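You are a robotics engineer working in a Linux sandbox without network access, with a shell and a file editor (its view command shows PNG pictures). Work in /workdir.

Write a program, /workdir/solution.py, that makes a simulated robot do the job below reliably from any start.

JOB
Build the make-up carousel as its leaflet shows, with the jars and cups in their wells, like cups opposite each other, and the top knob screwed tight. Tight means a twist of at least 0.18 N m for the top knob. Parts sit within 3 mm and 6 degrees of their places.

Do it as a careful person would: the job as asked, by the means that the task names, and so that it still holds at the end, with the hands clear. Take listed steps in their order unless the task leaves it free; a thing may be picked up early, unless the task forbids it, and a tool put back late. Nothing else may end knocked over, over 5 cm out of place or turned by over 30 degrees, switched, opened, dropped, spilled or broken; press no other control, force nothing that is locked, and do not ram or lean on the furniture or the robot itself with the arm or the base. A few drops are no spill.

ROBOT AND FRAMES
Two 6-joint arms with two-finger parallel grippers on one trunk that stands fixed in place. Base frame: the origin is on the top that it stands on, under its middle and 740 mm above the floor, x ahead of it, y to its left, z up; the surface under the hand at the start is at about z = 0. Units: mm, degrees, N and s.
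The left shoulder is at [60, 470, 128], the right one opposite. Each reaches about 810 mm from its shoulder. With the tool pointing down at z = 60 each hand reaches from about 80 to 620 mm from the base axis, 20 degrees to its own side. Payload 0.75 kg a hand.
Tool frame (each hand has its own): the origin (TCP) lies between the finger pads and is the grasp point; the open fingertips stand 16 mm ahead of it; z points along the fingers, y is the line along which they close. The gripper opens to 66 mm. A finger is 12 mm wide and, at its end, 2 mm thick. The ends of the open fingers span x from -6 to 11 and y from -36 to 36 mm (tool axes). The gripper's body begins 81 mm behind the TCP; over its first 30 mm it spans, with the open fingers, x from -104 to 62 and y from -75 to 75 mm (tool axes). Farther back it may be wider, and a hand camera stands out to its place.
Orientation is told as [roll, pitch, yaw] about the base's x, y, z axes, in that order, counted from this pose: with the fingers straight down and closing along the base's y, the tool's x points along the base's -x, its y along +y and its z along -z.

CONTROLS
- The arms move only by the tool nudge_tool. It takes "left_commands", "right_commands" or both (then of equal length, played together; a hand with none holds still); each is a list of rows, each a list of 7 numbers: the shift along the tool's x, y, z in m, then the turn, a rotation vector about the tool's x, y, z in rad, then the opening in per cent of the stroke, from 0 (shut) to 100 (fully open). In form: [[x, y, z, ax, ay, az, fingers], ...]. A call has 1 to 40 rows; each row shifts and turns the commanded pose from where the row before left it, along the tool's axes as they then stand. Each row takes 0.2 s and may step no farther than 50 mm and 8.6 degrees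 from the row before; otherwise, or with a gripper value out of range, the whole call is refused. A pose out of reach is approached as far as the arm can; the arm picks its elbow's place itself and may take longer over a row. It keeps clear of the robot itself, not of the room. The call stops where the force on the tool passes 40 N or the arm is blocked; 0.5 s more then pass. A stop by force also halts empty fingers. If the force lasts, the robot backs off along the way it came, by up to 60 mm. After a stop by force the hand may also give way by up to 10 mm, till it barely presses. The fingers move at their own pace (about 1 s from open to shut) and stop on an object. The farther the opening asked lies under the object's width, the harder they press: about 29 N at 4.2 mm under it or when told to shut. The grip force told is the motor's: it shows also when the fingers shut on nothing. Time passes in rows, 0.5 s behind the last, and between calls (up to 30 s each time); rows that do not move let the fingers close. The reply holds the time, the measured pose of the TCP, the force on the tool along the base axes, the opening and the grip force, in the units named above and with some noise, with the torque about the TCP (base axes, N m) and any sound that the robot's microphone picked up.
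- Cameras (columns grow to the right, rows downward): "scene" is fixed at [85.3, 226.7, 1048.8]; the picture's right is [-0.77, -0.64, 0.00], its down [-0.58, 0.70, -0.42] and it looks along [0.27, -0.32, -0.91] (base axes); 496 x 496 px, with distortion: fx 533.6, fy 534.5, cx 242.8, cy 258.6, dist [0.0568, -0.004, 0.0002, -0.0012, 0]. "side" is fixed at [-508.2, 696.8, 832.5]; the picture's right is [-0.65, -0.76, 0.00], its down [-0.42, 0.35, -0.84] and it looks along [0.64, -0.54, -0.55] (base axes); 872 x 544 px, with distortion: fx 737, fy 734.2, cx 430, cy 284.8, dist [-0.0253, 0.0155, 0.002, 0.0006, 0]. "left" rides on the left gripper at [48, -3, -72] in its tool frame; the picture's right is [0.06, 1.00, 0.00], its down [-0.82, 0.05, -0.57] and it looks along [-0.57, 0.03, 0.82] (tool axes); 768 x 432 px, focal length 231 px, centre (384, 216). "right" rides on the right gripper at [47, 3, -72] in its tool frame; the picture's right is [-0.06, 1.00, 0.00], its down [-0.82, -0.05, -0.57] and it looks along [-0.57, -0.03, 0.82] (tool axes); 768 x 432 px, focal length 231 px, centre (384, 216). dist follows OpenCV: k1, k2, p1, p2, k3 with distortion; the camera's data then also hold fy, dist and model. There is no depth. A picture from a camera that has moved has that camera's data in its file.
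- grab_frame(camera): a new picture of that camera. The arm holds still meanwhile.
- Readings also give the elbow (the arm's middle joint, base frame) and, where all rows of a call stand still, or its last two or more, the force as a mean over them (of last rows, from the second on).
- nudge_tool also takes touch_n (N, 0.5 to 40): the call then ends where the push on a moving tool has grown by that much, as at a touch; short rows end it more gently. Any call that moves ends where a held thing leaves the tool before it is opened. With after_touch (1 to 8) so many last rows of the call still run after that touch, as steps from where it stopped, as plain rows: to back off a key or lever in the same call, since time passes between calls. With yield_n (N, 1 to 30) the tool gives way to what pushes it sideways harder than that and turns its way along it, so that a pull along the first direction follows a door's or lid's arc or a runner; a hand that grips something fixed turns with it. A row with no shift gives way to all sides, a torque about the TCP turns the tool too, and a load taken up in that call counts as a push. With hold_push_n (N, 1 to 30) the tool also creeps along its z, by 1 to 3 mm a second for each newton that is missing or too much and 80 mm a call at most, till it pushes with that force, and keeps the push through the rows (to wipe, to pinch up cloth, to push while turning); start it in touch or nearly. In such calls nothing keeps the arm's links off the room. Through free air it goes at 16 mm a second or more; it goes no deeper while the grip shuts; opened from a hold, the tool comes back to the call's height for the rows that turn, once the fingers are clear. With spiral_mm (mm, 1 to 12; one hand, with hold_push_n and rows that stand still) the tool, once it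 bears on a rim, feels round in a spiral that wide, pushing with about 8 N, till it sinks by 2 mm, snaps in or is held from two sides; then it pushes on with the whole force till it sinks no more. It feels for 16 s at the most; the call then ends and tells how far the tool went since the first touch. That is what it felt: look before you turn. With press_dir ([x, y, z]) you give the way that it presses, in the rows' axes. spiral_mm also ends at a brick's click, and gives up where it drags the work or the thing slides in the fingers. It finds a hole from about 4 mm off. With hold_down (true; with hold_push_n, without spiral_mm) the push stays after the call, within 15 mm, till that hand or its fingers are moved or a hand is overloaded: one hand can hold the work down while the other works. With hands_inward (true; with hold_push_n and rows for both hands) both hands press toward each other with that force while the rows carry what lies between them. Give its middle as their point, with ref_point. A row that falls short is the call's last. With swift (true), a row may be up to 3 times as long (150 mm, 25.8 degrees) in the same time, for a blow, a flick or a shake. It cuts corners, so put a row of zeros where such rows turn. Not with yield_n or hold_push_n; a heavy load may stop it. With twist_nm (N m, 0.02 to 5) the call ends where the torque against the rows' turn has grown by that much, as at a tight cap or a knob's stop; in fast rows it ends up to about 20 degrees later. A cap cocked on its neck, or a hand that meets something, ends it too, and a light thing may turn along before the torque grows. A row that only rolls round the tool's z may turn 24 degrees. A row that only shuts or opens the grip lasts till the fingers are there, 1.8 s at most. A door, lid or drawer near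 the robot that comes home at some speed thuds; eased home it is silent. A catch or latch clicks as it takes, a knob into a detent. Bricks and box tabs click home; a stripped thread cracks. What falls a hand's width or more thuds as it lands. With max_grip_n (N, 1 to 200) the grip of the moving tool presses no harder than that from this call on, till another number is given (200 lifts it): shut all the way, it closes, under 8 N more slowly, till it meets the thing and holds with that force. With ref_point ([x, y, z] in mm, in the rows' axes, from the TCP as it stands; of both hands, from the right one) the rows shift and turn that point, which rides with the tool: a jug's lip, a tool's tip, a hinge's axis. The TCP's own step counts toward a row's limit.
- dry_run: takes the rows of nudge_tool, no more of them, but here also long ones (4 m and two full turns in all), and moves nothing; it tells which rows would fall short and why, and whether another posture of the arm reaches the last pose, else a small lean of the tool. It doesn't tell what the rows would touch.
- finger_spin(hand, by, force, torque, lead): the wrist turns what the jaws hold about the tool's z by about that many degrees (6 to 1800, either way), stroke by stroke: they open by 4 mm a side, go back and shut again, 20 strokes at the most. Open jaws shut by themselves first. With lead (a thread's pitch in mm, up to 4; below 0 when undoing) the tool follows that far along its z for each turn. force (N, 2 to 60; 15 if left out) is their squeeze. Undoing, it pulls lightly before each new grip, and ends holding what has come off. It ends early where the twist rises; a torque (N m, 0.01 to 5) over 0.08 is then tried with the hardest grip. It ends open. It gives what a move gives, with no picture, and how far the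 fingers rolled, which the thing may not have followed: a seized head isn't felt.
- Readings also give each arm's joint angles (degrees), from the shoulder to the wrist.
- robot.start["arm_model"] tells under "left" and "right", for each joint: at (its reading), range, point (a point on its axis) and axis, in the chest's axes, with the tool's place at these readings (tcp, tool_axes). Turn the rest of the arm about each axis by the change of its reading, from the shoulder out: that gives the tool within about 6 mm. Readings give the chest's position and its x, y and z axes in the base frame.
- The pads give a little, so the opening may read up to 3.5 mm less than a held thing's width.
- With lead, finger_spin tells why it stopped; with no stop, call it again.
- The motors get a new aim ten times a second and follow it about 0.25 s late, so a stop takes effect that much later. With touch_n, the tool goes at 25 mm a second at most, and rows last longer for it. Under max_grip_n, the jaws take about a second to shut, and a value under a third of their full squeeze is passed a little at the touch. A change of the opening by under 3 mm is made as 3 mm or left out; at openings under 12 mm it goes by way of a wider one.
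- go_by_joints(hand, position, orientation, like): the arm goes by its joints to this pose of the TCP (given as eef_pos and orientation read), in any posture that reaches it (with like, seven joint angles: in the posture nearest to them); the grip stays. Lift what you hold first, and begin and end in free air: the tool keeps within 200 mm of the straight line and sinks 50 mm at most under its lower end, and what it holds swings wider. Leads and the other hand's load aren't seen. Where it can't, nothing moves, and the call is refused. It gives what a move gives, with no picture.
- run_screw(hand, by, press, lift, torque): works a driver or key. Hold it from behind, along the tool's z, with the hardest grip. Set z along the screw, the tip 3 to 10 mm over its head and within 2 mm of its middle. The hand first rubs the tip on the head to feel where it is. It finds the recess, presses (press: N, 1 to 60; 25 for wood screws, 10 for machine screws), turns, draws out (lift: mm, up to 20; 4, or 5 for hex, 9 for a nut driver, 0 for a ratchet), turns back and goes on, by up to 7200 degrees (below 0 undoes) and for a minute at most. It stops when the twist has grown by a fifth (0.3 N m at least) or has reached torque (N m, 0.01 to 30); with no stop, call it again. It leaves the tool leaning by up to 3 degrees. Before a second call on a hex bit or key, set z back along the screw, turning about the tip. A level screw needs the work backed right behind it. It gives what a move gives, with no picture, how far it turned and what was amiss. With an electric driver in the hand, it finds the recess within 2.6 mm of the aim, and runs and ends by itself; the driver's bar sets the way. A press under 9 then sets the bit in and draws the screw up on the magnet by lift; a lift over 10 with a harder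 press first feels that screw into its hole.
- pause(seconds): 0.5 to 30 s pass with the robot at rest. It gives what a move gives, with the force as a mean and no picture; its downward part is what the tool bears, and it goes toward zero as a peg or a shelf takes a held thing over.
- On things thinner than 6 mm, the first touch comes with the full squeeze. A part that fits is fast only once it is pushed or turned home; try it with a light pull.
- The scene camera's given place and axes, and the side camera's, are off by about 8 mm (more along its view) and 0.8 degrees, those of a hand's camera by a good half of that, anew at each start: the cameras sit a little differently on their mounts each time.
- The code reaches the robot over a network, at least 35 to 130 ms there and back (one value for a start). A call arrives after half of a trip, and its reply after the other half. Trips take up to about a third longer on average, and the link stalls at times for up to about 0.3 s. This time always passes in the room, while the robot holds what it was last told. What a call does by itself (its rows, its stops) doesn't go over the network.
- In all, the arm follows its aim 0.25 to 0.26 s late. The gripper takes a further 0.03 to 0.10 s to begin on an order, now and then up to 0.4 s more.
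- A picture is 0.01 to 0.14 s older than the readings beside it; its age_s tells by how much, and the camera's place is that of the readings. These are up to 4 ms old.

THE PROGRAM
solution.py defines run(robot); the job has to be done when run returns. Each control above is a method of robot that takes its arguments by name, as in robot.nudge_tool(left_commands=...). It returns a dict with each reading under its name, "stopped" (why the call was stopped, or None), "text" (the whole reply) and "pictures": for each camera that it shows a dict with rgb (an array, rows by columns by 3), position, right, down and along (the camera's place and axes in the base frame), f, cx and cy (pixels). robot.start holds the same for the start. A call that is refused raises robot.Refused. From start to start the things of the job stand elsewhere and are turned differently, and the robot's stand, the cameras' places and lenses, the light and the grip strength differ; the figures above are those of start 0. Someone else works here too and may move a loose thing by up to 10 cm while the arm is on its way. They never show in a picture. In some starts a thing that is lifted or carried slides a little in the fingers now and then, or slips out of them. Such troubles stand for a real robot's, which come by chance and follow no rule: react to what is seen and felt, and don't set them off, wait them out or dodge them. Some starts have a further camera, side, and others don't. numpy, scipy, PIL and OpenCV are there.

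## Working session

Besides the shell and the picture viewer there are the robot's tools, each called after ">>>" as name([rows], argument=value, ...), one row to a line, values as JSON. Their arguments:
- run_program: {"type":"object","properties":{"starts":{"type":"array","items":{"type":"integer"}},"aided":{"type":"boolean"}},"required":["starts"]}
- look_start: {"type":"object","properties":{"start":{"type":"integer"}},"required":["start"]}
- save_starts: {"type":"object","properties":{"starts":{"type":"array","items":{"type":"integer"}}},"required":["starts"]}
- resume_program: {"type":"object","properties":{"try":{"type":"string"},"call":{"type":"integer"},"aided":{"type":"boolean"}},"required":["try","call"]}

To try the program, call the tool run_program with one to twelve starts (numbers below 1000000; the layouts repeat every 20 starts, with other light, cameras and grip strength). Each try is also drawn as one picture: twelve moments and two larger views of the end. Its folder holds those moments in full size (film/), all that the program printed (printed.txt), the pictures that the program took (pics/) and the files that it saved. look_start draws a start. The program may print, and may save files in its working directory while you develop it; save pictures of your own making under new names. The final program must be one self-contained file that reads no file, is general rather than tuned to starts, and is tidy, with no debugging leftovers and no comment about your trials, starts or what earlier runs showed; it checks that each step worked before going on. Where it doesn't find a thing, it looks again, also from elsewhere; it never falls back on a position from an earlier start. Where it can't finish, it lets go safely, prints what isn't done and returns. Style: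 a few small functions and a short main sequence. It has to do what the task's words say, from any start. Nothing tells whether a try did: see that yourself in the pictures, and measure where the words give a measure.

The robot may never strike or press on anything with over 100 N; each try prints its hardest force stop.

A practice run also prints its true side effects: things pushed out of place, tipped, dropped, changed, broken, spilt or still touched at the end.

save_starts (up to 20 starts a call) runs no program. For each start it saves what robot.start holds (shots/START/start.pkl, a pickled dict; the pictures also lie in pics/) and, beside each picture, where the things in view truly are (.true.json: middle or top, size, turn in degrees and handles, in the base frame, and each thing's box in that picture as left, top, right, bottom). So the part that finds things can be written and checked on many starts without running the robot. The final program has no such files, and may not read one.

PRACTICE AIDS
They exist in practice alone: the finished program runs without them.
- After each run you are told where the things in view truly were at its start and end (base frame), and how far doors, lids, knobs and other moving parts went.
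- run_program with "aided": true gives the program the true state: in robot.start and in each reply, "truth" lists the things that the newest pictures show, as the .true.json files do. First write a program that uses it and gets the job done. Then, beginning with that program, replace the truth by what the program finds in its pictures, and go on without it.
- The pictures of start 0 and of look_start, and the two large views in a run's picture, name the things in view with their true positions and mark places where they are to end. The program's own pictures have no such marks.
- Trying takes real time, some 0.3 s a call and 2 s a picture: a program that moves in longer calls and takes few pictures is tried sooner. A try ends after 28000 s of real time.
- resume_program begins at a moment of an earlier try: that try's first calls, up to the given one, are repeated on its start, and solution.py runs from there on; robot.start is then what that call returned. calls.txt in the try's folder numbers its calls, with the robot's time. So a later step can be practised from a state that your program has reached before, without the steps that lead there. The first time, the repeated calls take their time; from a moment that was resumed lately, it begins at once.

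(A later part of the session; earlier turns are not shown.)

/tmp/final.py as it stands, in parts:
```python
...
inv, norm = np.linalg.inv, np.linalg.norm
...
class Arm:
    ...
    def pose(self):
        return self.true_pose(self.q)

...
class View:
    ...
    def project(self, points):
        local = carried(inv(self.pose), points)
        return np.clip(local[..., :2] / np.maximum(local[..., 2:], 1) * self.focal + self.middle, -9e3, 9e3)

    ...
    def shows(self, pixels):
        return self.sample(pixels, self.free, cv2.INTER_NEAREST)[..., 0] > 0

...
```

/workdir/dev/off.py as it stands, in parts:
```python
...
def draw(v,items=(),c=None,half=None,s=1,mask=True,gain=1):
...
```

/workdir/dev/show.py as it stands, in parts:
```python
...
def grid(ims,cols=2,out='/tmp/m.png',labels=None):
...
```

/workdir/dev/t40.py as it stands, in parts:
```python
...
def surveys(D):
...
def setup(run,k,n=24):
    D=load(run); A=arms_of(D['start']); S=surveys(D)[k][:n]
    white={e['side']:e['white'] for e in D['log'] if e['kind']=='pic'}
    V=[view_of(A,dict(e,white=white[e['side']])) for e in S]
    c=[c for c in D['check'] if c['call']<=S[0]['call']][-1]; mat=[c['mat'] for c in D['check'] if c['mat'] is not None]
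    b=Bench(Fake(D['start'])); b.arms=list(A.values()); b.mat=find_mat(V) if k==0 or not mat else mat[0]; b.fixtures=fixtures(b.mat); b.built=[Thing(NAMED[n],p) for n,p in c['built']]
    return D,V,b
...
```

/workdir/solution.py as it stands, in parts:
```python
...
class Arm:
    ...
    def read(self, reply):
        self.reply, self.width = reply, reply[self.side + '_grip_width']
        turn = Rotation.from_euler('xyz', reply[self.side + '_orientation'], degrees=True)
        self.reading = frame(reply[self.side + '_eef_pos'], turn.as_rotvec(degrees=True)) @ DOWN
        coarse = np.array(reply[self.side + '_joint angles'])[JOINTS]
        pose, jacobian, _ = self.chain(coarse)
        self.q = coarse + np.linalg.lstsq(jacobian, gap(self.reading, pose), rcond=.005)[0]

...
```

>>> run_program(starts=[100,102,107,114,117,119])

```text
start 100: the program ran to its end; ended at 3083 s after 1494 calls; force stops 0; side effects: none; picture: runs/041_start100/film.png
truly, at the start (base frame, mm): carousel foot middle [415.0, -115.0, 91.0], turned -16.0 degrees; bearing ring middle [364.0, 297.0, 13.0], turned -159.0 degrees; spacer sleeve middle [482.0, 331.0, 16.0], turned 93.0 degrees; collar middle [272.0, -23.0, 13.0], turned -90.0 degrees; large tier middle [425.0, 140.0, 39.0], turned -90.0 degrees; small tier middle [440.0, -285.0, 29.0], turned -90.0 degrees; divider middle [365.0, -435.0, 31.0], turned -90.0 degrees; powder jar middle [294.0, 40.0, 23.0], turned 21.0 degrees; tall cup middle [290.0, -215.0, 27.0], turned -90.0 degrees; divider middle [410.0, -435.0, 31.0], turned -90.0 degrees; powder jar middle [280.0, 110.0, 23.0], turned -90.0 degrees; low cup middle [283.0, -78.0, 21.0], turned -113.0 degrees; divider middle [455.0, -435.0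, 31.0], turned -90.0 degrees; powder jar middle [361.0, 13.0, 23.0], turned -52.0 degrees; tall cup middle [233.0, -485.0, 24.0], turned -35.0 degrees; divider middle [500.0, -435.0, 31.0], turned -90.0 degrees
truly, at the end (base frame, mm): carousel foot middle [161.0, 10.0, 83.0], turned 95.0 degrees; bearing ring middle [162.0, 10.0, 19.0], turned 41.0 degrees; spacer sleeve middle [161.0, 10.0, 94.0], turned -7.0 degrees; collar middle [161.0, 11.0, 148.0], turned 175.0 degrees; large tier middle [161.0, 10.0, 55.0], turned 170.0 degrees; small tier middle [161.0, 11.0, 123.0], turned -11.0 degrees; divider middle [210.0, 1.0, 48.0], turned 170.0 degrees; powder jar middle [193.0, -36.0, 42.0], turned -14.0 degrees; tall cup middle [196.0, 34.0, 125.0], turned -96.0 degrees; divider middle [171.0, 58.0, 48.0], turned 79.0 degrees; powder jar middle [207.0, 41.0, 42.0], turned 164.0 degrees; low cup middle [137.0, 47.0, 119.0], turned 50.0 degrees; divider middle [113.0, 19.0, 48.0], turned -10.0 degrees; powder jar middle [116.0, -22.0, 42.0], turned -52.0 degrees; tall cup middle [126.0, -13.0, 125.0], turned 62.0 degrees; divider middle [152.0, -40.0, 48.0], turned 80.0 degrees
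ight #1475 [0.1 0.2 -0.6 0.1 0.0 -0.0] 0.93 1.00
   settle 2 [0.6 0.6 4.2]
   grip 29.00 32.10
 stroke 2.38 172.47 ft 0.32
   sight #1489 [-0.4 0.3 -0.2 0.1 0.0 -0.0] 0.90 1.00
The carousel is built and its knob is tight.



................................................................................................................................................................................................................................................................................................................................................................................................................................................................................................................................................................................................................................................................................................................................................................................................................................................................................................................................................................................................................................................................................................................................................................................................................................................
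SUMMARY t 3083.2 cpu 744 steps 20
218#93 DROP foot [160.7 5.1 12.4]
221#95 set down: dropped
421#196 DROP large tier [338.5 88.3 94.0]
424#198 insert large tier: dropped
722#336 DROP divider [301.6 -196.5 80.9]
724#338 insert divider: dropped
779#378 rearrange divider [335.8 -113.4 10.0] 89.74
845#397 rearrange divider [369.9 -169.5 43.8] 89.69
1029#480 DROP divider [414.4 -379.2 75.1]
1031#482 insert divider: dropped
1088#522 rearrange divider [450.3 -375.6 21.6] 90.14
1156#541 rearrange divider [193.4 -191.3 35.0] 89.93
1496#700 DROP powder jar [355.1 8.4 73.3]
1498#702 insert powder jar: dropped
1557#742 rearrange powder jar [354.9 63.9 38.3] 179.14
1627#765 rearrange powder jar [375.0 75.7 24.7] 90.26
1678#781 held powder jar [-2.9 -0.6 -4.4 -0.7 2.7 0.0] 0.95
1875#873 DROP spacer sleeve [312.3 156.3 123.0]
1877#875 insert spacer sleeve: dropped
2059#967 DROP small tier [161.7 6.6 167.2]
2061#969 insert small tier: dropped
2199#1036 rearrange tall cup [233.6 -486.9 5.5] 23.16
2480#1170 DROP top knob [297.6 -215.4 77.0]
2482#1172 insert top knob: dropped

start 102: the program ran to its end; ended at 2622 s after 1317 calls; force stops 0; side effects: none; picture: runs/041_start102/film.png
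truly, at the start (base frame, mm): carousel foot middle [412.0, 37.0, 91.0], turned -179.0 degrees; bearing ring middle [179.0, 251.0, 5.0], turned -167.0 degrees; spacer sleeve middle [440.0, 419.0, 16.0], turned -111.0 degrees; collar middle [272.0, 105.0, 13.0], turned 170.0 degrees; large tier middle [425.0, 240.0, 39.0], turned -90.0 degrees; small tier middle [440.0, -185.0, 29.0], turned -90.0 degrees; divider middle [365.0, -335.0, 31.0], turned -90.0 degrees; powder jar middle [302.0, -64.0, 23.0], turned -102.0 degrees; tall cup middle [372.0, -79.0, 27.0], turned 154.0 degrees; divider middle [410.0, -335.0, 31.0], turned -90.0 degrees; powder jar middle [279.0, 185.0, 23.0], turned -139.0 degrees; low cup middle [333.0, -184.0, 21.0], turned -106.0 degrees; divider middle [455.0, -335.0, 31.0], turned -90.0 degrees; powder jar middle [280.0, 275.0, 23.0], turned -90.0 degrees; tall cup middle [256.0, -313.0, 27.0], turned -180.0 degrees; divider middle [500.0, -335.0, 31.0], turned -90.0 degrees
truly, at the end (base frame, mm): carousel foot middle [161.0, 7.0, 83.0], turned 72.0 degrees; bearing ring middle [162.0, 6.0, 19.0], turned 170.0 degrees; spacer sleeve middle [161.0, 6.0, 94.0], turned -65.0 degrees; collar middle [161.0, 7.0, 148.0], turned 81.0 degrees; large tier middle [162.0, 6.0, 55.0], turned -17.0 degrees; small tier middle [161.0, 7.0, 123.0], turned 12.0 degrees; divider middle [176.0, 53.0, 48.0], turned 73.0 degrees; powder jar middle [188.0, -43.0, 42.0], turned 40.0 degrees; tall cup middle [184.0, 42.0, 125.0], turned 153.0 degrees; divider middle [211.0, -9.0, 48.0], turned -17.0 degrees; powder jar middle [211.0, 32.0, 42.0], turned 149.0 degrees; low cup middle [197.0, -17.0, 119.0], turned 1.0 degrees; divider middle [113.0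, 21.0, 48.0], turned -17.0 degrees; powder jar middle [113.0, -20.0, 42.0], turned 159.0 degrees; tall cup middle [137.0, -29.0, 125.0], turned -156.0 degrees; divider middle [148.0, -41.0, 48.0], turned -107.0 degrees
1.00
   settle 3 [-0.2 0.2 0.1]
   grip 28.90 33.10
 stroke 0.72 172.90 ft 0.08
   sight #1298 [-0.1 0.1 -0.6 0.1 0.1 -0.0] 0.90 1.00
   settle 2 [0.5 -0.7 0.3]
   grip 28.10 33.50
 stroke 2.26 172.34 ft 0.36
   sight #1312 [0.3 -0.1 0.1 0.1 0.0 0.0] 0.95 1.00
The carousel is built and its knob is tight.



................................................................................................................................................................................................................................................................................................................................................................................................................................................................................................................................................................................................................................................................................................................................................................................................................................................................................................................................................................................................................................................................................................................................................................................................................................................
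SUMMARY t 2621.9 cpu 670 steps 20
361#169 DROP divider [316.1 -219.6 78.0]
363#171 insert divider: dropped
418#211 rearrange divider [340.1 -217.6 10.3] 89.86
484#230 rearrange divider [213.7 -191.7 34.7] 90.04
599#288 DROP divider [400.1 -308.6 77.4]
601#290 insert divider: dropped
955#455 DROP powder jar [277.7 -54.7 73.1]
958#457 insert powder jar: dropped
1012#497 rearrange powder jar [331.3 -65.2 38.5] 179.04
1067#511 held powder jar [1.3 0.9 0.3 -4.6 4.6 -1.4] 0.90
1133#544 rearrange powder jar [402.2 145.4 24.3] 90.29
1169#555 DROP powder jar [396.0 97.2 84.2]
1172#557 set down: dropped
1226#597 rearrange powder jar [386.6 97.8 25.2] 89.50
1294#616 held powder jar [1.3 2.0 0.9 -1.4 1.2 0.0] 0.87
1418#676 rearrange powder jar [229.5 389.6 16.3] 89.91
1449#687 DROP powder jar [237.6 364.8 81.2]
1451#689 set down: dropped
1782#867 DROP tall cup [127.1 -13.8 116.1]
1785#869 insert tall cup: dropped
1937#946 DROP low cup [119.4 -250.2 70.5]
1939#948 insert low cup: dropped

start 107: the program ran to its end; ended at 2005 s after 878 calls; force stops 0; side effects: none; picture: runs/041_start107/film.png
truly, at the start (base frame, mm): carousel foot middle [418.0, 33.0, 91.0], turned -165.0 degrees; bearing ring middle [359.0, 388.0, 13.0], turned -109.0 degrees; spacer sleeve middle [423.0, 421.0, 16.0], turned -46.0 degrees; collar middle [282.0, 44.0, 13.0], turned 157.0 degrees; large tier middle [425.0, 240.0, 39.0], turned -90.0 degrees; small tier middle [440.0, -185.0, 29.0], turned -90.0 degrees; divider middle [365.0, -335.0, 31.0], turned -90.0 degrees; powder jar middle [280.0, 145.0, 23.0], turned -90.0 degrees; tall cup middle [332.0, -123.0, 27.0], turned -125.0 degrees; divider middle [410.0, -335.0, 31.0], turned -90.0 degrees; powder jar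 middle [280.0, 210.0, 23.0], turned -90.0 degrees; low cup middle [290.0, -183.0, 21.0], turned -90.0 degrees; divider middle [455.0, -335.0, 31.0], turned -90.0 degrees; powder jar middle [280.0, 275.0, 23.0], turned -90.0 degrees; tall cup middle [210.0, -334.0, 17.0], turned -97.0 degrees; divider middle [500.0, -335.0, 31.0], turned -90.0 degrees
truly, at the end (base frame, mm): carousel foot middle [165.0, -3.0, 83.0], turned 90.0 degrees; bearing ring middle [164.0, -2.0, 19.0], turned 164.0 degrees; spacer sleeve middle [423.0, 421.0, 16.0], turned -46.0 degrees; collar middle [282.0, 44.0, 13.0], turned 157.0 degrees; large tier middle [165.0, -2.0, 55.0], turned -99.0 degrees; small tier middle [440.0, -185.0, 29.0], turned -90.0 degrees; divider middle [157.0, -51.0, 48.0], turned 81.0 degrees; powder jar middle [280.0, 145.0, 23.0], turned -90.0 degrees; tall cup middle [332.0, -123.0, 27.0], turned -126.0 degrees; divider middle [117.0, 6.0, 48.0], turned 171.0 degrees; powder jar middle [280.0, 210.0, 23.0], turned -90.0 degrees; low cup middle [450.0, -36.0, 21.0], turned 31.0 degrees; divider middle [206.0, -87.0, 2.0], turned -172.0 degrees; powder jar middle [280.0, 275.0, 23.0], turned -90.0 degrees; tall cup middle [210.0, -334.0, 17.0], turned -97.0 degrees; divider middle [215.0, -10.0, 48.0], turned 171.0 degrees
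.....................................................................................................................................................................................................................................................................................................................................................................................................................................................................................................................................................................................................................................................................................................................................................................................................................................................................................................................................................................................................
SUMMARY t 2005.2 cpu 909 steps 7
0#97 held foot [-3.4 -1.0 -0.2 -0.5 1.6 -0.0] 0.92
435#197 held divider [0.3 -1.0 -2.8 -0.6 0.2 -0.7] 0.97
527#236 DROP divider [265.6 -86.1 84.3]
530#238 insert divider: dropped
586#278 rearrange divider [240.9 -59.1 9.6] 89.46
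640#291 pick divider: the fingers did not get the divider
799#362 rearrange divider [240.7 -59.3 11.0] 91.50
846#381 rearrange divider [240.7 -59.3 11.0] 91.50
918#402 rearrange divider [240.7 -59.3 11.0] 91.50
918#402 untangle divider
962#408 push: no hand could take the divider as it lay
1020#449 rearrange divider [156.5 -56.6 32.6] 89.95
1079#463 pick divider: the fingers did not get the divider
1228#542 survey 28 lacks
1228#542 rearrange divider [214.8 -66.5 5.6] 88.47
1228#542 untangle divider
1275#548 push: no hand could take the divider as it lay
1422#627 survey 28 lacks
1422#627 rearrange divider [159.5 -57.9 32.4] 90.86
1471#637 pick divider: the divider is no longer there
1533#677 rearrange divider [109.8 16.4 0.7] 25.10
1533#677 untangle divider
1533#677 push: no hand could take the divider as it lay
1624#717 rearrange divider [204.1 -68.6 5.2] 95.10
1624#717 untangle divider
1624#717 push: no hand could take the divider as it lay
1795#795 survey 28 lacks
1795#795 rearrange divider [204.1 -68.6 5.2] 94.33
1795#795 untangle divider
1795#795 push: no hand could take the divider as it lay
1967#873 survey 28 lacks
1967#873 rearrange divider [203.9 -69.0 5.4] 95.10
1967#873 untangle divider
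1967#873 push: no hand could take the divider as it lay

start 114: the program ran to its end; ended at 3334 s after 1603 calls; force stops 0; side effects: none; picture: runs/041_start114/film.png
truly, at the start (base frame, mm): carousel foot middle [445.0, -95.0, 91.0], turned -88.0 degrees; bearing ring middle [175.0, 121.0, 5.0], turned 67.0 degrees; spacer sleeve middle [428.0, 333.0, 16.0], turned 17.0 degrees; collar middle [378.0, 14.0, 13.0], turned -22.0 degrees; large tier middle [425.0, 140.0, 39.0], turned -90.0 degrees; small tier middle [404.0, -304.0, 29.0], turned -92.0 degrees; divider middle [365.0, -435.0, 31.0], turned -90.0 degrees; powder jar middle [280.0, 45.0, 23.0], turned -90.0 degrees; tall cup middle [292.0, -199.0, 27.0], turned -11.0 degrees; divider middle [410.0, -435.0, 31.0], turned -90.0 degrees; powder jar middle [307.0, -46.0, 23.0], turned 85.0 degrees; low cup middle [373.0, -202.0, 21.0], turned -6.0 degrees; divider middle [455.0, -435.0, 31.0], turned -90.0 degrees; powder jar middle [280.0, 175.0, 23.0], turned -90.0 degrees; tall cup middle [195.0, -415.0, 19.0], turned 143.0 degrees; divider middle [500.0, -435.0, 31.0], turned -90.0 degrees
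truly, at the end (base frame, mm): carousel foot middle [148.0, 1.0, 83.0], turned 28.0 degrees; bearing ring middle [148.0, 1.0, 19.0], turned 60.0 degrees; spacer sleeve middle [147.0, 1.0, 94.0], turned 106.0 degrees; collar middle [147.0, 1.0, 148.0], turned -9.0 degrees; large tier middle [148.0, 1.0, 55.0], turned 120.0 degrees; small tier middle [147.0, 1.0, 123.0], turned -148.0 degrees; divider middle [105.0, -23.0, 48.0], turned -151.0 degrees; powder jar middle [163.0, 54.0, 42.0], turned 5.0 degrees; tall cup middle [137.0, -40.0, 125.0], turned -15.0 degrees; divider middle [124.0, 43.0, 48.0], turned -61.0 degrees; powder jar middle [94.0, 15.0, 42.0], turned 167.0 degrees; low cup middle [105.0, 11.0, 119.0], turned -60.0 degrees; divider middle [173.0, -43.0, 48.0], turned 119.0 degrees; powder jar middle [202.0, -14.0, 42.0], turned -45.0 degrees; tall cup middle [157.0, 43.0, 125.0], turned -23.0 degrees; divider middle [191.0, 25.0, 48.0], turned 30.0 degrees
................................................................................................................................................................................................................................................................................................................................................................................................................................................................................................................................................................................................................................................................................................................................................................................................................................................................................................................................................................................................................................................................................................................................................................................................................................................
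SUMMARY t 3333.5 cpu 1057 steps 20
219#95 held foot [-4.9 3.0 0.0 1.5 2.8 -0.0] 0.94
318#146 DROP large tier [432.5 140.0 74.0]
320#148 insert large tier: dropped
421#199 pick large tier: the large tier is no longer there
686#328 DROP divider [384.2 -369.3 78.1]
688#330 insert divider: dropped
743#370 rearrange divider [373.0 -353.4 20.8] 89.97
803#389 rearrange divider [373.0 -353.4 20.8] 89.97
820#393 pick divider: the divider is no longer there
962#458 rearrange divider [162.4 -283.9 13.2] 89.79
1008#477 rearrange divider [162.4 -283.9 13.2] 89.79
1025#481 pick divider: the divider is no longer there
1165#559 survey 28 lacks
1165#559 rearrange divider [410.2 -386.0 32.2] 89.18
1225#578 rearrange divider [410.2 -386.0 32.2] 89.18
1241#582 pick divider: the divider is no longer there
1422#666 rearrange divider [369.4 -106.1 21.0] 89.89
1454#677 DROP small tier [380.9 -375.9 70.4]
1456#679 set down: dropped
1508#719 rearrange divider [327.8 -335.0 25.0] 81.63
1572#738 set down: the divider does not rest where it was put
1633#778 rearrange divider [155.5 -238.2 1.3] 88.89
1705#798 rearrange divider [183.9 -265.3 34.9] 89.90
1924#889 DROP powder jar [129.1 48.1 44.0]
1926#891 insert powder jar: dropped
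2144#1007 survey 42 lacks
2652#1246 rearrange low cup [252.3 -479.8 7.5] 31.08

start 117: the program ran to its end; ended at 2444 s after 1238 calls; force stops 0; side effects: none; picture: runs/041_start117/film.png
truly, at the start (base frame, mm): carousel foot middle [390.0, 15.0, 91.0], turned -90.0 degrees; bearing ring middle [368.0, 385.0, 13.0], turned 163.0 degrees; spacer sleeve middle [484.0, 378.0, 16.0], turned -126.0 degrees; collar middle [357.0, 120.0, 13.0], turned -50.0 degrees; large tier middle [425.0, 240.0, 39.0], turned -90.0 degrees; small tier middle [440.0, -185.0, 29.0], turned -90.0 degrees; divider middle [365.0, -335.0, 31.0], turned -90.0 degrees; powder jar middle [280.0, 145.0, 23.0], turned -90.0 degrees; tall cup middle [309.0, -125.0, 27.0], turned -26.0 degrees; divider middle [410.0, -335.0, 31.0], turned -90.0 degrees; powder jar middle [271.0, 196.0, 23.0], turned 120.0 degrees; low cup middle [290.0, -183.0, 21.0], turned -90.0 degrees; divider middle [455.0, -335.0, 31.0], turned -90.0 degrees; powder jar middle [280.0, 275.0, 23.0], turned -90.0 degrees; tall cup middle [181.0, -303.0, 19.0], turned 9.0 degrees; divider middle [500.0, -335.0, 31.0], turned -90.0 degrees
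truly, at the end (base frame, mm): carousel foot middle [167.0, 4.0, 83.0], turned 165.0 degrees; bearing ring middle [167.0, 4.0, 19.0], turned 72.0 degrees; spacer sleeve middle [167.0, 4.0, 94.0], turned 167.0 degrees; large tier middle [168.0, 4.0, 55.0], turned -9.0 degrees; small tier middle [167.0, 3.0, 123.0], turned -2.0 degrees; divider middle [176.0, 54.0, 48.0], turned -99.0 degrees; powder jar middle [212.0, 38.0, 42.0], turned -53.0 degrees; tall cup middle [198.0, 34.0, 125.0], turned -44.0 degrees; divider middle [217.0, -3.0, 48.0], turned -9.0 degrees; powder jar middle [201.0, -40.0, 42.0], turned 126.0 degrees; low cup middle [137.0, 35.0, 119.0], turned -15.0 degrees; divider middle [119.0, 11.0, 48.0], turned -8.0 degrees; powder jar middle [123.0, -28.0, 42.0], turned 167.0 degrees; tall cup middle [136.0, -26.0, 125.0], turned -6.0 degrees; divider middle [160.0, -44.0, 48.0], turned -99.0 degrees; powder jar middle [135.0, 50.0, 42.0], turned 64.0 degrees
.4 0.0 -0.5 0.0 0.0 0.0] 0.91 1.00
   settle 3 [-0.5 0.3 2.7]
   grip 28.30 30.00
 stroke 0.63 174.27 ft 0.07
   sight #1165 [-0.3 0.3 -0.7 0.0 0.0 0.0] 0.92 1.00
   settle 2 [0.6 -0.1 0.6]
   grip 28.90 30.00
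 stroke 0.52 173.60 ft 0.07
   sight #1183 [0.1 0.3 -0.5 0.1 0.0 -0.0] 0.95 1.00
   settle 2 [0.8 0.2 2.8]
   grip 28.30 29.70
 stroke 0.45 173.08 ft 0.08
   sight #1201 [-0.3 0.2 -0.7 0.0 0.1 0.0] 0.88 1.00
   settle 2 [0.2 0.1 1.4]
   grip 28.90 29.70
 stroke 0.52 172.39 ft 0.07
   sight #1219 [0.1 0.5 -0.5 0.1 0.1 0.0] 0.91 1.00
   settle 2 [0.4 -0.5 3.0]
   grip 28.30 30.30
 stroke 2.34 171.91 ft 0.38
   sight #1233 [-0.0 0.1 -0.2 0.1 0.1 0.0] 0.94 1.00
The carousel is built and its knob is tight.



................................................................................................................................................................................................................................................................................................................................................................................................................................................................................................................................................................................................................................................................................................................................................................................................................................................................................................................................................................................................................................................................................................................................................................................................................................................
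SUMMARY t 2444.0 cpu 262 steps 20
637#302 pick powder jar: the powder jar is no longer there
1097#532 DROP tall cup [292.4 -101.6 74.2]
1100#534 insert tall cup: dropped
1339#669 DROP low cup [268.6 -251.6 72.2]
1341#671 insert low cup: dropped
1482#754 DROP collar [163.1 3.8 168.8]
1484#756 insert collar: dropped
1581#801 pick collar: the collar is no longer there
1647#842 rearrange collar [514.7 -379.8 0.3] 62.87
1697#854 pick collar: the fingers did not get the collar
1795#899 pick collar: the collar is no longer there
1853#939 rearrange top knob [267.6 -44.0 8.0] 0.00

start 119: the program ran to its end; ended at 2525 s after 1168 calls; force stops 0; side effects: none; picture: runs/041_start119/film.png
truly, at the start (base frame, mm): carousel foot middle [390.0, -85.0, 91.0], turned -90.0 degrees; bearing ring middle [192.0, 194.0, 5.0], turned -87.0 degrees; spacer sleeve middle [444.0, 326.0, 16.0], turned 131.0 degrees; collar middle [272.0, -23.0, 13.0], turned -90.0 degrees; large tier middle [425.0, 140.0, 39.0], turned -90.0 degrees; small tier middle [440.0, -285.0, 29.0], turned -90.0 degrees; divider middle [365.0, -435.0, 31.0], turned -90.0 degrees; powder jar middle [290.0, 32.0, 23.0], turned 32.0 degrees; tall cup middle [325.0, -191.0, 27.0], turned 30.0 degrees; divider middle [410.0, -435.0, 31.0], turned -90.0 degrees; powder jar middle [280.0, 110.0, 23.0], turned -90.0 degrees; low cup middle [290.0, -283.0, 21.0], turned -90.0 degrees; divider middle [455.0, -435.0, 31.0], turned -90.0 degrees; powder jar middle [280.0, 175.0, 23.0], turned -90.0 degrees; tall cup middle [304.0, -394.0, 27.0], turned -173.0 degrees; divider middle [500.0, -435.0, 31.0], turned -90.0 degrees
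truly, at the end (base frame, mm): carousel foot middle [165.0, 0.0, 83.0], turned 26.0 degrees; bearing ring middle [165.0, -1.0, 19.0], turned -102.0 degrees; spacer sleeve middle [230.0, 4.0, 41.0], turned -167.0 degrees; collar middle [371.0, -56.0, 13.0], turned -71.0 degrees; large tier middle [164.0, -1.0, 55.0], turned -77.0 degrees; small tier middle [419.0, -233.0, 29.0], turned -88.0 degrees; divider middle [176.0, -49.0, 48.0], turned 103.0 degrees; powder jar middle [135.0, -48.0, 43.0], turned -90.0 degrees; tall cup middle [325.0, -191.0, 27.0], turned 30.0 degrees; divider middle [212.0, 10.0, 48.0], turned -167.0 degrees; powder jar middle [117.0, 28.0, 43.0], turned 179.0 degrees; low cup middle [290.0, -283.0, 21.0], turned -90.0 degrees; divider middle [116.0, -13.0, 48.0], turned 13.0 degrees; powder jar middle [212.0, -32.0, 43.0], turned 79.0 degrees; tall cup middle [304.0, -394.0, 27.0], turned -173.0 degrees; divider middle [153.0, 47.0, 48.0], turned 103.0 degrees
....................................................................................................................................................................................................................................................................................................................................................................................................................................................................................................................................................................................................................................................................................................................................................................................................................................................................................................................................................................................................
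SUMMARY t 2524.6 cpu 933 steps 12
9#91 DROP foot [368.5 -72.5 74.6]
211#93 set down: dropped
782#357 held divider [-0.3 -0.4 -2.6 -1.1 0.1 -0.5] 0.80
1070#489 pick powder jar: the powder jar is no longer there
1169#539 pick powder jar: the powder jar is no longer there
1373#634 DROP spacer sleeve [176.5 18.4 191.2]
1374#635 heard insert spacer sleeve heard: thud
1375#636 insert spacer sleeve: dropped
1517#714 survey 28 lacks
1517#714 rearrange spacer sleeve [225.3 13.6 40.7] 89.79
1577#733 rearrange spacer sleeve [225.3 13.6 40.7] 89.79
1577#733 untangle spacer sleeve
1577#733 push: no hand could take the spacer sleeve as it lay
1646#773 rearrange spacer sleeve [225.4 12.7 39.5] 85.59
1646#773 untangle spacer sleeve
1646#773 push: no hand could take the spacer sleeve as it lay
1893#889 survey 42 lacks
1893#889 rearrange spacer sleeve [225.2 13.8 40.4] 90.32
1893#889 untangle spacer sleeve
1893#889 push: no hand could take the spacer sleeve as it lay
1981#929 rearrange spacer sleeve [229.3 -1.9 40.7] 89.92
1981#929 untangle spacer sleeve
1981#929 push: no hand could take the spacer sleeve as it lay
2069#969 rearrange spacer sleeve [225.1 13.5 40.8] 89.37
2069#969 untangle spacer sleeve
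2069#969 push: no hand could take the spacer sleeve as it lay
2239#1047 survey 28 lacks
2239#1047 rearrange spacer sleeve [224.9 13.5 40.7] 89.08
2239#1047 untangle spacer sleeve
2239#1047 push: no hand could take the spacer sleeve as it lay
2493#1163 survey 42 lacks spacer sleeve
2493#1163 survey: no spacer sleeve is to be seen
```

```bash
cd /workdir/dev; awk '/DROP collar/{f=1} f' ../runs/041_start117/printed.txt | head -42 | cut -c1-170
```

```text
!! 1482#754 DROP collar [163.1 3.8 168.8]
!! 1484#756 insert collar: dropped
Trouble: dropped.
survey 14 pictures [241.5 -400.5] [520.5 436.5] kno(268,-44,8) col(479,-299,24/33)
 plan collar -11.45 0 cpu 0.72
 pick collar right [479.2 -299.1 23.9] tilt 33.48 lean 12.00 yaw 174.93 t 1542.50
   sight #801 [-2.9 0.2 0.4 -0.0 -0.5 0.0] 0.17 1.00
!! 1581#801 pick collar: the collar is no longer there
Trouble: the collar is no longer there.
survey 14 pictures [241.5 -400.5] [520.5 436.5] kno(268,-43,8) col(514,-379,0/62)
 plan collar None None cpu 0.02
!! 1647#842 rearrange collar [514.7 -379.8 0.3] 62.87
 pick collar right [514.7 -379.8 0.3] tilt 62.87 lean 60.00 yaw 4.13 t 1647.00
   sight #846 [1.3 -1.1 0.0 2.5 8.1 -7.4] 0.60 1.00
   settle 4 [-0.0 0.7 2.6]
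   sight #852 [-0.7 -0.0 -0.1 0.0 3.4 -0.2] 0.56 1.00
   move [2.9 1.0 13.4] [-5.4 -1.5 12.3]
   grip 0.00 22.30
!! 1697#854 pick collar: the fingers did not get the collar
Trouble: the fingers did not get the collar.
survey 14 pictures [241.5 -400.5] [520.5 436.5] kno(267,-44,8) col(506,-366,5/34)
 plan collar -11.93 0 cpu 0.55
 pick collar right [506.1 -366.2 4.7] tilt 34.89 lean 12.00 yaw 21.29 t 1757.70
   sight #899 [0.4 2.4 0.4 1.6 -2.4 -0.9] 0.38 1.00
!! 1795#899 pick collar: the collar is no longer there
Trouble: the collar is no longer there.
survey 14 pictures [241.5 -400.5] [520.5 436.5] kno(267,-43,8) col(163,3,144/1)
STEP 18 call 939 t 1853.90
 plan top knob None None cpu 0.04
!! 1853#939 rearrange top knob [267.6 -44.0 8.0] 0.00
 pick top knob right [267.6 -44.0 8.0] tilt 0.00 lean 15.00 yaw 159.98 t 1853.90
   sight #943 [0.0 0.2 -0.6 0.1 0.1 0.0] 0.90 1.00
   settle 1 [-0.1 -0.6 -1.8]
   sight #946 [0.4 0.2 -0.1 0.1 0.1 0.0] 0.88 1.00
   move [0.9 -0.7 0.3] [0.1 -1.4 -1.0]
   grip 28.50 29.90
 set down [342.0 3.0 8.0]
   held 28.5 #953 [0.4 0.1 0.0 0.0 -0.2 -0.0] 0.77 0.70
   move [0.5 1.7 0.9] [1.7 3.0 -0.3]
   move [0.7 1.2 1.0] [0.8 0.0 1.2]
   sight #958 [-0.2 -0.1 -0.8 -0.0 0.0 0.0] 0.90 1.00
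 plan top knob -1.29 0 cpu 0.40
```

```bash
cd /workdir/runs; for d in 0[12]* 03[0-9]* 04*; do [ -f $d/printed.txt ] || continue; sed '/^SUMMARY/,$d' $d/printed.txt | grep -E '^!!.*(left the tool|has slipped|heard)' | grep -v 'stroke' | sed "s/^/$d /" ; done | grep -v -E '^0(31|39|41)_.*heard' | sed 's/the commanded.*//; s/the \(left\|right\) arm was stopped: //' | cut -c1-130 | tail -40; ls -d 0[23][0-9]_* | wc -l
```

```text
026_start10 !! 855#419 insert powder jar: stopped in row 6 (left hand): the held thing left the tool; 
026_start11 !! 1034#513 heard insert spacer sleeve heard: thud
026_start11 !! 1035#514 insert spacer sleeve: stopped in row 28 (left hand): the held thing left the tool; 
026_start4 !! 253#113 set down: stopped in row 7 (right hand): the held thing left the tool; 
026_start4 !! 558#269 insert divider: stopped in row 5 (right hand): the held thing left the tool; 
026_start8 !! 790#367 insert powder jar: stopped in row 11 (left hand): the held thing left the tool; 
028_start14 !! 1933#965 pick powder jar: stopped in row 8 (left hand): the held thing left the tool; 
031_start46 !! 1481#720 set down: stopped in row 4 (right hand): the held thing left the tool; 
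031_start46 !! 1826#926 set down: stopped in row 4 (right hand): the held thing left the tool; 
031_start46 !! 3779#2075 set down: stopped in row 4 (right hand): the held thing left the tool; 
032_start100 !! 1050#494 insert small tier: stopped in row 5 (right hand): the held thing left the tool; 
032_start105 !! 1045#495 pick small tier: stopped in row 6 (right hand): the held thing left the tool; 
032_start107 !! 1075#499 heard insert spacer sleeve heard: thud
032_start107 !! 1076#500 insert spacer sleeve: stopped in row 22 (left hand): the held thing left the tool; 
037_start123 !! 223#98 set down: the foot has slipped
037_start123 !! 1406#704 pick top knob: stopped in row 6 (right hand): the held thing left the tool; 
78
```

```bash
cd /workdir/dev; awk '/^STEP 6/{f=1} f' ../runs/041_start107/printed.txt | head -36 | cut -c1-130 | grep -v -E 'settle|base #'; cat > t70.py <<'E'
from t40 import *
ims=[]
for run,k,c in (('041_start107',1,(255,-70,10)),('041_start107',2,(255,-70,10)),('041_start107',8,(205,-87,5)),('041_start119',4,(230,4,41))):
    D,V,b=setup(run,k,99); c=np.array(c,float)
    vs=sorted((v for v in V if v.shows(v.project(c[None])).all()),key=lambda v:norm((v.pose[:3,3]-c)[:2]))[:2]
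    ims+=[draw(v,[],c,(65,50),3,mask=False,gain=1.3) for v in vs]; print(run,len(surveys(D)),surveys(D)[k][0]['call'])
grid(ims,4)
E
python3 t70.py
```

```text
STEP 6 call 362 t 799.00
 plan divider None None cpu 0.01
!! 799#362 rearrange divider [240.7 -59.3 11.0] 91.50
 pick top knob right [295.6 -33.2 8.0] tilt 0.00 lean 15.00 yaw 20.00 t 799.00
   sight #366 [0.3 0.1 -1.1 0.0 -0.1 0.0] 0.90 1.00
   sight #369 [0.0 0.2 0.0 -0.0 0.0 -0.0] 0.90 1.00
   move [0.3 -0.8 0.0] [-2.2 -2.8 -0.1]
   grip 28.60 32.70
 set down [369.0 3.0 8.0]
   held 28.6 #376 [-0.2 0.3 -0.0 0.2 -0.0 -0.0] 0.87 0.69
   move [0.6 0.7 1.1] [1.6 0.8 -0.7]
   move [0.5 0.9 0.2] [-1.1 -0.8 -1.3]
   sight #381 [-0.4 -0.7 -1.0 0.0 0.1 0.0] 0.91 1.00
 plan divider None None cpu 0.01
!! 846#381 rearrange divider [240.7 -59.3 11.0] 91.50
 pick low cup right [289.2 -186.0 8.0] tilt 0.00 lean 15.00 yaw 60.01 t 846.60
   sight #385 [-0.1 0.6 -0.5 -0.0 0.0 0.0] 0.99 1.00
   sight #390 [0.5 0.1 -0.5 0.1 0.0 0.0] 0.80 1.00
   move [1.1 1.1 -1.3] [0.6 2.2 -0.6]
   grip 32.90 16.30
 set down [450.0 -42.0 8.0]
   held 32.9 #397 [0.1 0.1 0.2 0.0 -0.1 -0.0] 0.92 0.75
   move [0.4 2.0 -0.1] [2.6 4.4 0.1]
   move [0.1 1.4 0.5] [-2.5 -2.8 -0.3]
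   sight #402 [-0.3 -0.4 -0.8 -0.0 -0.0 0.0] 0.95 1.00
 plan divider None None cpu 0.01
!! 918#402 rearrange divider [240.7 -59.3 11.0] 91.50
!! 918#402 untangle divider
   move [0.3 0.4 1.1] [-0.9 0.0 0.0]
   move [-0.2 0.8 -0.1] [-1.1 -0.6 -0.9]
   move [-1.3 -0.4 -1.9] [0.4 0.5 -1.1]
!! 962#408 push: no hand could take the divider as it lay
Trouble: no hand could take the divider as it lay.
survey 14 pictures [247.5 -406.5] [526.5 430.5] sma(438,-189,8) tal(331,-126,8) low(449,-41,8) low(166,-276,0) jar(205,317,0) jar(
041_start107 14 247
041_start107 14 301
041_start107 14 646
041_start119 17 645
```

View /tmp/m.png

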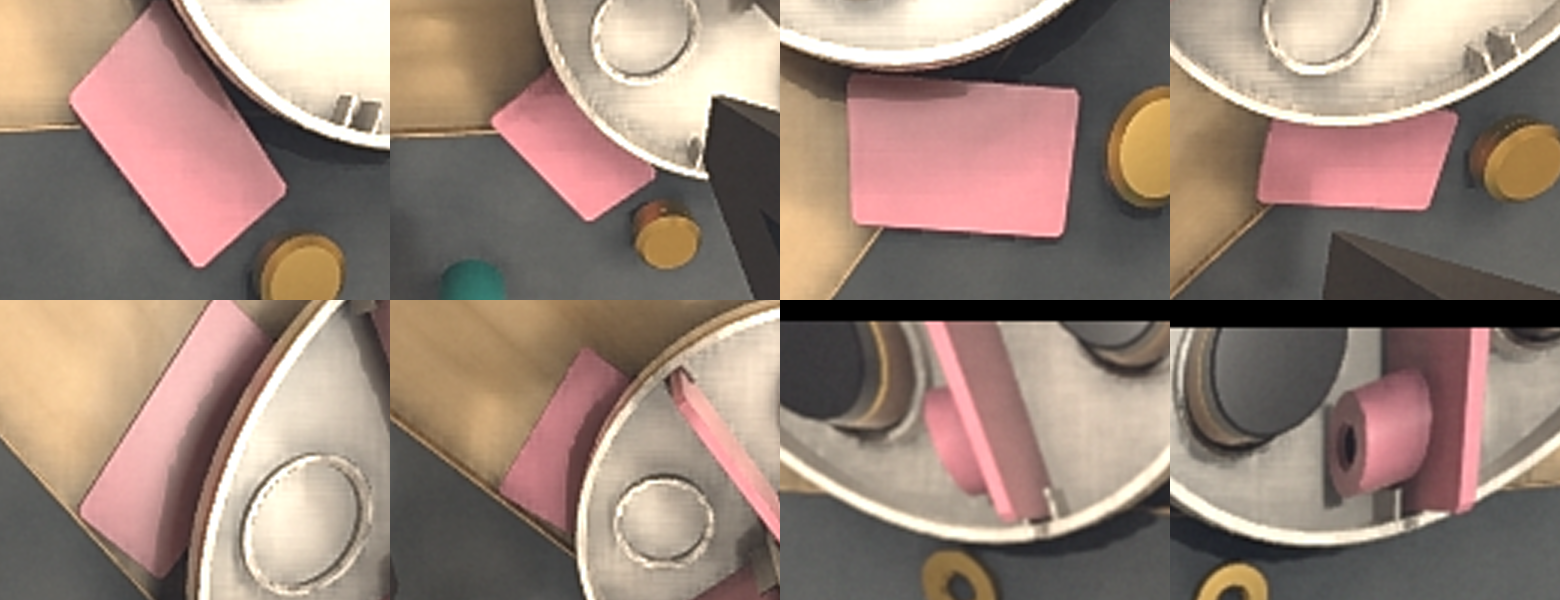

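```bash
cd /workdir/dev; cat src/*.py > ../solution.py; wc -l ../solution.py; python3 -c "import ast;ast.parse(open('../solution.py').read())"; ls; diff -r src src_bak9 && echo same
```

```text
1507 ../solution.py
cal0.py
dbg.py
dbg_old.py
dry.py
e1.py
e2.py
e3.py
e30.py
e31.py
e32.py
e4.py
e40.py
e41.py
e5.py
e6.py
e7.py
e8.py
ends.py
err0.pkl
err1.pkl
err2.pkl
fr.py
fr2.py
fr3.py
lay
lib0.py
lib1.py
lib2.py
lib3.py
mk.sh
mklay.py
mont.py
mv.py
off.py
p1.py
p2.py
p3.py
p4.py
p5.py
poses_large.pkl
poses_small.pkl
poses_small2.pkl
pv.py
show.py
src
src_bak1
src_bak2
src_bak3
src_bak4
src_bak5
src_bak6
src_bak7
src_bak8
src_bak9
sub.py
sv.py
t1.py
t10.py
t11.py
t12.py
t13.py
t14.py
t15.py
t16.py
t17.py
t18.py
t19.py
t2.py
t20.py
t21.py
t22.py
t23.py
t3.py
t30.py
t31.py
t32.py
t33.py
t4.py
t40.py
t41.py
t42.py
t43.py
t44.py
t45.py
t46.py
t47.py
t48.py
t49.py
t5.py
t50.py
t51.py
t52.py
t53.py
t54.py
t55.py
t56.py
t6.py
t60.py
t61.py
t62.py
t63.py
t64.py
t65.py
t66.py
t67.py
t68.py
t69.py
t7.py
t70.py
t71.py
t72.py
t73.py
t74.py
t8.py
t9.py
vis0.py
same
```

```bash
cd /workdir/dev; cat src/h_handle.py
```

```text
# ---------------------------------------------------------------- handling a part

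APPROACH = 45       # the height from which the hand comes down on a part


def gape(part, grasp):
    return np.clip(54, part.span(grasp) + 14, part.span(grasp) + 24)


def takes(bench, thing, leans):
    """The ways to take hold of the thing: score, arm and grasp (the tool's pose in the thing's frame)."""
    obstacles, ways = bench.obstacles(thing), []
    for arm, grasp in itertools.product(bench.arms, thing.part.grasps(leans)):
        cost = tilt(grasp @ DOWN) / 10 + norm(thing.pose[:3, 3] - arm.pivots[0]) / 500
        grasps, opening = [spin(turn) @ grasp for turn in thing.part.spins], gape(thing.part, grasp)
        ways.append(best((ease(arm, [thing.pose @ grasp, raised(thing.pose @ grasp, APPROACH)], opening, obstacles) - cost, arm, grasp)
                         for grasp in grasps))
    return sorted(filter(None, ways), key=lambda way: -way[0])


def transfer(ways, part, paths, obstacles):
    """The best plan to take a part in one of the ways and bring it along one of the paths (lists of its poses):
    score, arm, grasp, the path's number and the part's turn about its own axis."""
    plan = None
    for score, arm, grasp in ways:
        if plan is None or plan[0] < score - 1:
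            plan = best([plan] + [(score + ease(arm, [pose @ spin(turn) @ grasp for pose in path], part.span(grasp) + 6, obstacles),
                                   arm, grasp, number, turn) for number, path in enumerate(paths) for turn in part.turns])
    return plan


def sight(view, thing):
    """Measures anew where a thing rests; tells whether the view shows it there."""
    level = tilt(thing.pose) < 1 and not isinstance(thing.part, Disc)
    spread = [4, 4, .2 if thing.part is DIVIDER and level else 1.5] + ([.5, .5, 4] if level else [4, 4, 4])
    fit = best_fit([view], thing.part, thing.pose, spread)
    if fit.support > (.35 if thing.part.tint is GREY else .5) and fit.seen > .3:        # dark parts hardly show on the mat
        thing.pose = upright(fit.pose, fit.pose[2, 3]) if level else fit.pose
        return True
    return False


def hover(bench, arm, thing, grasp):
    """Takes the open hand over the thing and looks at it; tells whether its ends are as they were thought to be."""
    arm.opening = gape(thing.part, grasp)
    bench.reach(arm, raised(thing.pose @ grasp, APPROACH))
    view = arm.look()
    if not sight(view, thing):
        raise Trouble(f'the {thing.part.name} is no longer there')
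    if thing.part.mouth and view.shows_reversed(thing):
        thing.pose = thing.pose @ thing.part.resting((0, 180, 0))
        return False
    return True


def pick(bench, arm, thing, grasp):
    """From over the thing, comes down on it, watching it, shuts the fingers on it and lifts it."""
    part = thing.part
    arm.move(raised(thing.pose @ grasp, 25), 20)
    arm.settle(raised(thing.pose @ grasp, 14), 1.2)
    if not sight(arm.look(), thing):
        raise Trouble(f'the {part.name} is no longer there')
    arm.move(thing.pose @ grasp, 5)
    arm.grip(0, part.squeeze)
    if not arm.grips(part.span(grasp)):
        raise Trouble(f'the fingers did not get the {part.name}')
    arm.hold(thing, grasp)
    bench.loose.remove(thing)
    arm.move(raised(arm.pose, 25), 8)


def sight_held(arm):
    """Measures how the part sits in the fingers, in which it may have slid or pivoted. Gives the view, less what it hides."""
    view, pad, gripped = arm.look(), arm.pose @ frame(PAD), frame(-PAD) @ arm.held
    slips = itertools.product((0, 4, 8, 12), (0, -12, 12, -24, 24) if arm.part is DIVIDER else [0])
    poses = [raised(pad @ frame(turn=(0, pivot, 0)) @ gripped, -slide) for slide, pivot in slips]
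    fits = [best_fit([view], arm.part, pose, [2, 2, 2, 3, 3, 3], [np.r_[3 * pad[:3, 0], 0, 0, 0]]) for pose in poses]
    fit = max(fits, key=lambda fit: fit.support - .018 * norm(gap(fit.pose @ inv(gripped), pad)))
    if not arm.grips():
        raise Trouble(f'the {arm.part.name} has slipped')
    if fit.support > .5:
        arm.held = inv(arm.pose) @ fit.pose
    view.cover(carried(arm.pose @ arm.held, arm.part.surface()))
    return view


def release(arm, rise):
    """Lets go and lifts the hand. Gives the thing as it was left."""
    thing = Thing(arm.part, arm.pose @ arm.held)
    arm.grip(arm.width + 9)
    arm.hold(None)
    arm.move(raised(arm.pose, rise), 15)
    return thing


def set_down(bench, arm, goal):
    """Puts what the arm holds on the table."""
    bench.reach(arm, raised(goal, 12) @ inv(arm.held))
    sight_held(arm)
    arm.move(raised(goal, 5) @ inv(arm.held), 4)
    arm.press = arm.part.weight
    arm.move(raised(goal, -1.5) @ inv(arm.held), 3)
    arm.press = 0
    thing = release(arm, APPROACH + 10)
    thing.pose = frame((*(thing.pose - goal)[:2, 3], 0)) @ goal
    bench.loose.append(thing)
    if not sight(arm.look(), thing):
        raise Trouble(f'the {thing.part.name} does not rest where it was put')


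def open_places(bench, part, but):
    """A few roomy places, well apart, to put the part down on; those midway between the arms come first."""
    places, space = bench.spots(part, part.radius + 25, but)
    chosen, midway = [], (abs(places[:, :2] - [335, 0]) < [50, 6]).all(1)
    for place in places[np.argsort(norm(places - [340, 0, 0], axis=1) / 8 - np.minimum(space, part.radius + 60) - 40 * midway)]:
        if len(chosen) < 8 and all(norm(place - other) > 60 for other in chosen):
            chosen.append(place)
    return [frame(place) for place in chosen]


def onto_table(bench, thing, ways):
    """The best arm, grasp and goal to put the thing on an open place, or None: upright if a hand can do that, if possible
    where both hands reach it; else on its side, if possible so that it can be stood up from there."""
    def hands(goal, leans):
        return len({arm for score, arm, _ in takes(bench, Thing(part, goal), leans) if score > -10})

    part, places = thing.part, open_places(bench, thing.part, thing)
    standing = [place @ spin(yaw) for place in places for yaw in range(0, part.turns[1], 45)]
    lying = [place @ part.resting((0, 90, 0), yaw) for place in places for yaw in range(0, 360, 45) if tilt(thing.pose) > 30]
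    shared, handy = (goal for goal in standing if hands(goal, part.leans) == 2), (goal for goal in lying if hands(goal, (-45, 45)))
    for goals in map(list, (shared, standing, handy, lying)):
        if plan := transfer(ways, part, [[goal, raised(goal, APPROACH)] for goal in goals], bench.obstacles(thing)):
            _, arm, grasp, number, turn = plan
            return arm, grasp, goals[number] @ spin(turn)


def pushes(bench, thing):
    """The ways to push the thing into free room with shut fingers: score, arm, and the tool's poses on its way."""
    obstacles, points = bench.obstacles(thing), thing.surface()
    for heading, aside in itertools.product(range(0, 360, 20), (0, -.5, .5)):
        course = frame(thing.middle(), (0, 0, heading))
        back, side, _ = carried(inv(course), points).min(0)
        way = carried(course, [(back + ahead, aside * side, 0) for ahead in (-16, 15, 50)])
        way[:, 2] = max(points[:, 2].min(), *floor_at(bench.mat, way[:, :2])) + 18
        halfway, moved = points + 25 * course[:3, 0], points + 50 * course[:3, 0]
        room = min(distance_matrix(moved, obstacles).min(), 3 * distance_matrix(halfway, obstacles).min(), 25)
        if room > 10 and (moved[:, 2] > floor_at(bench.mat, moved[:, :2]) - 4).all():
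            for arm, yaw in itertools.product(bench.arms, range(0, 360, 90)):
                tools = [pointing(place, heading + yaw) for place in way]
                yield ease(arm, tools, 0, obstacles) + room / 3 - 3 * abs(aside), arm, tools


def untangle(bench, things):
    """Pushes one of the things away from the others."""
    if plan := best(push for thing in things for push in pushes(bench, thing)):
        _, arm, (first, _, last) = plan
        arm.opening = 0
        bench.reach(arm, raised(first, APPROACH))
        for tool in first, last, raised(last, APPROACH):
            arm.move(tool, 5)


def rearrange(bench, thing):
    """Moves a thing that cannot be built in from where it is. If no hand can take it, a neighbour is moved off;
    if that cannot be done either, it is pushed free."""
    def distance(other):
        return -99 if other is thing else norm(other.surface() - thing.middle(), axis=1).min()

    for other in sorted(bench.loose, key=distance):
        if distance(other) < 100 and (plan := onto_table(bench, other, takes(bench, other, range(-150, 151, 15)))):
            arm, grasp, goal = plan
            if distance(Thing(other.part, goal)) > distance(other) + 20:
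                if hover(bench, arm, other, grasp):
                    pick(bench, arm, other, grasp)
                    set_down(bench, arm, goal)
                return
    untangle(bench, [other for other in bench.loose if distance(other) < thing.part.radius + 10])
    raise Trouble(f'no hand could take the {thing.part.name} as it lay')
```

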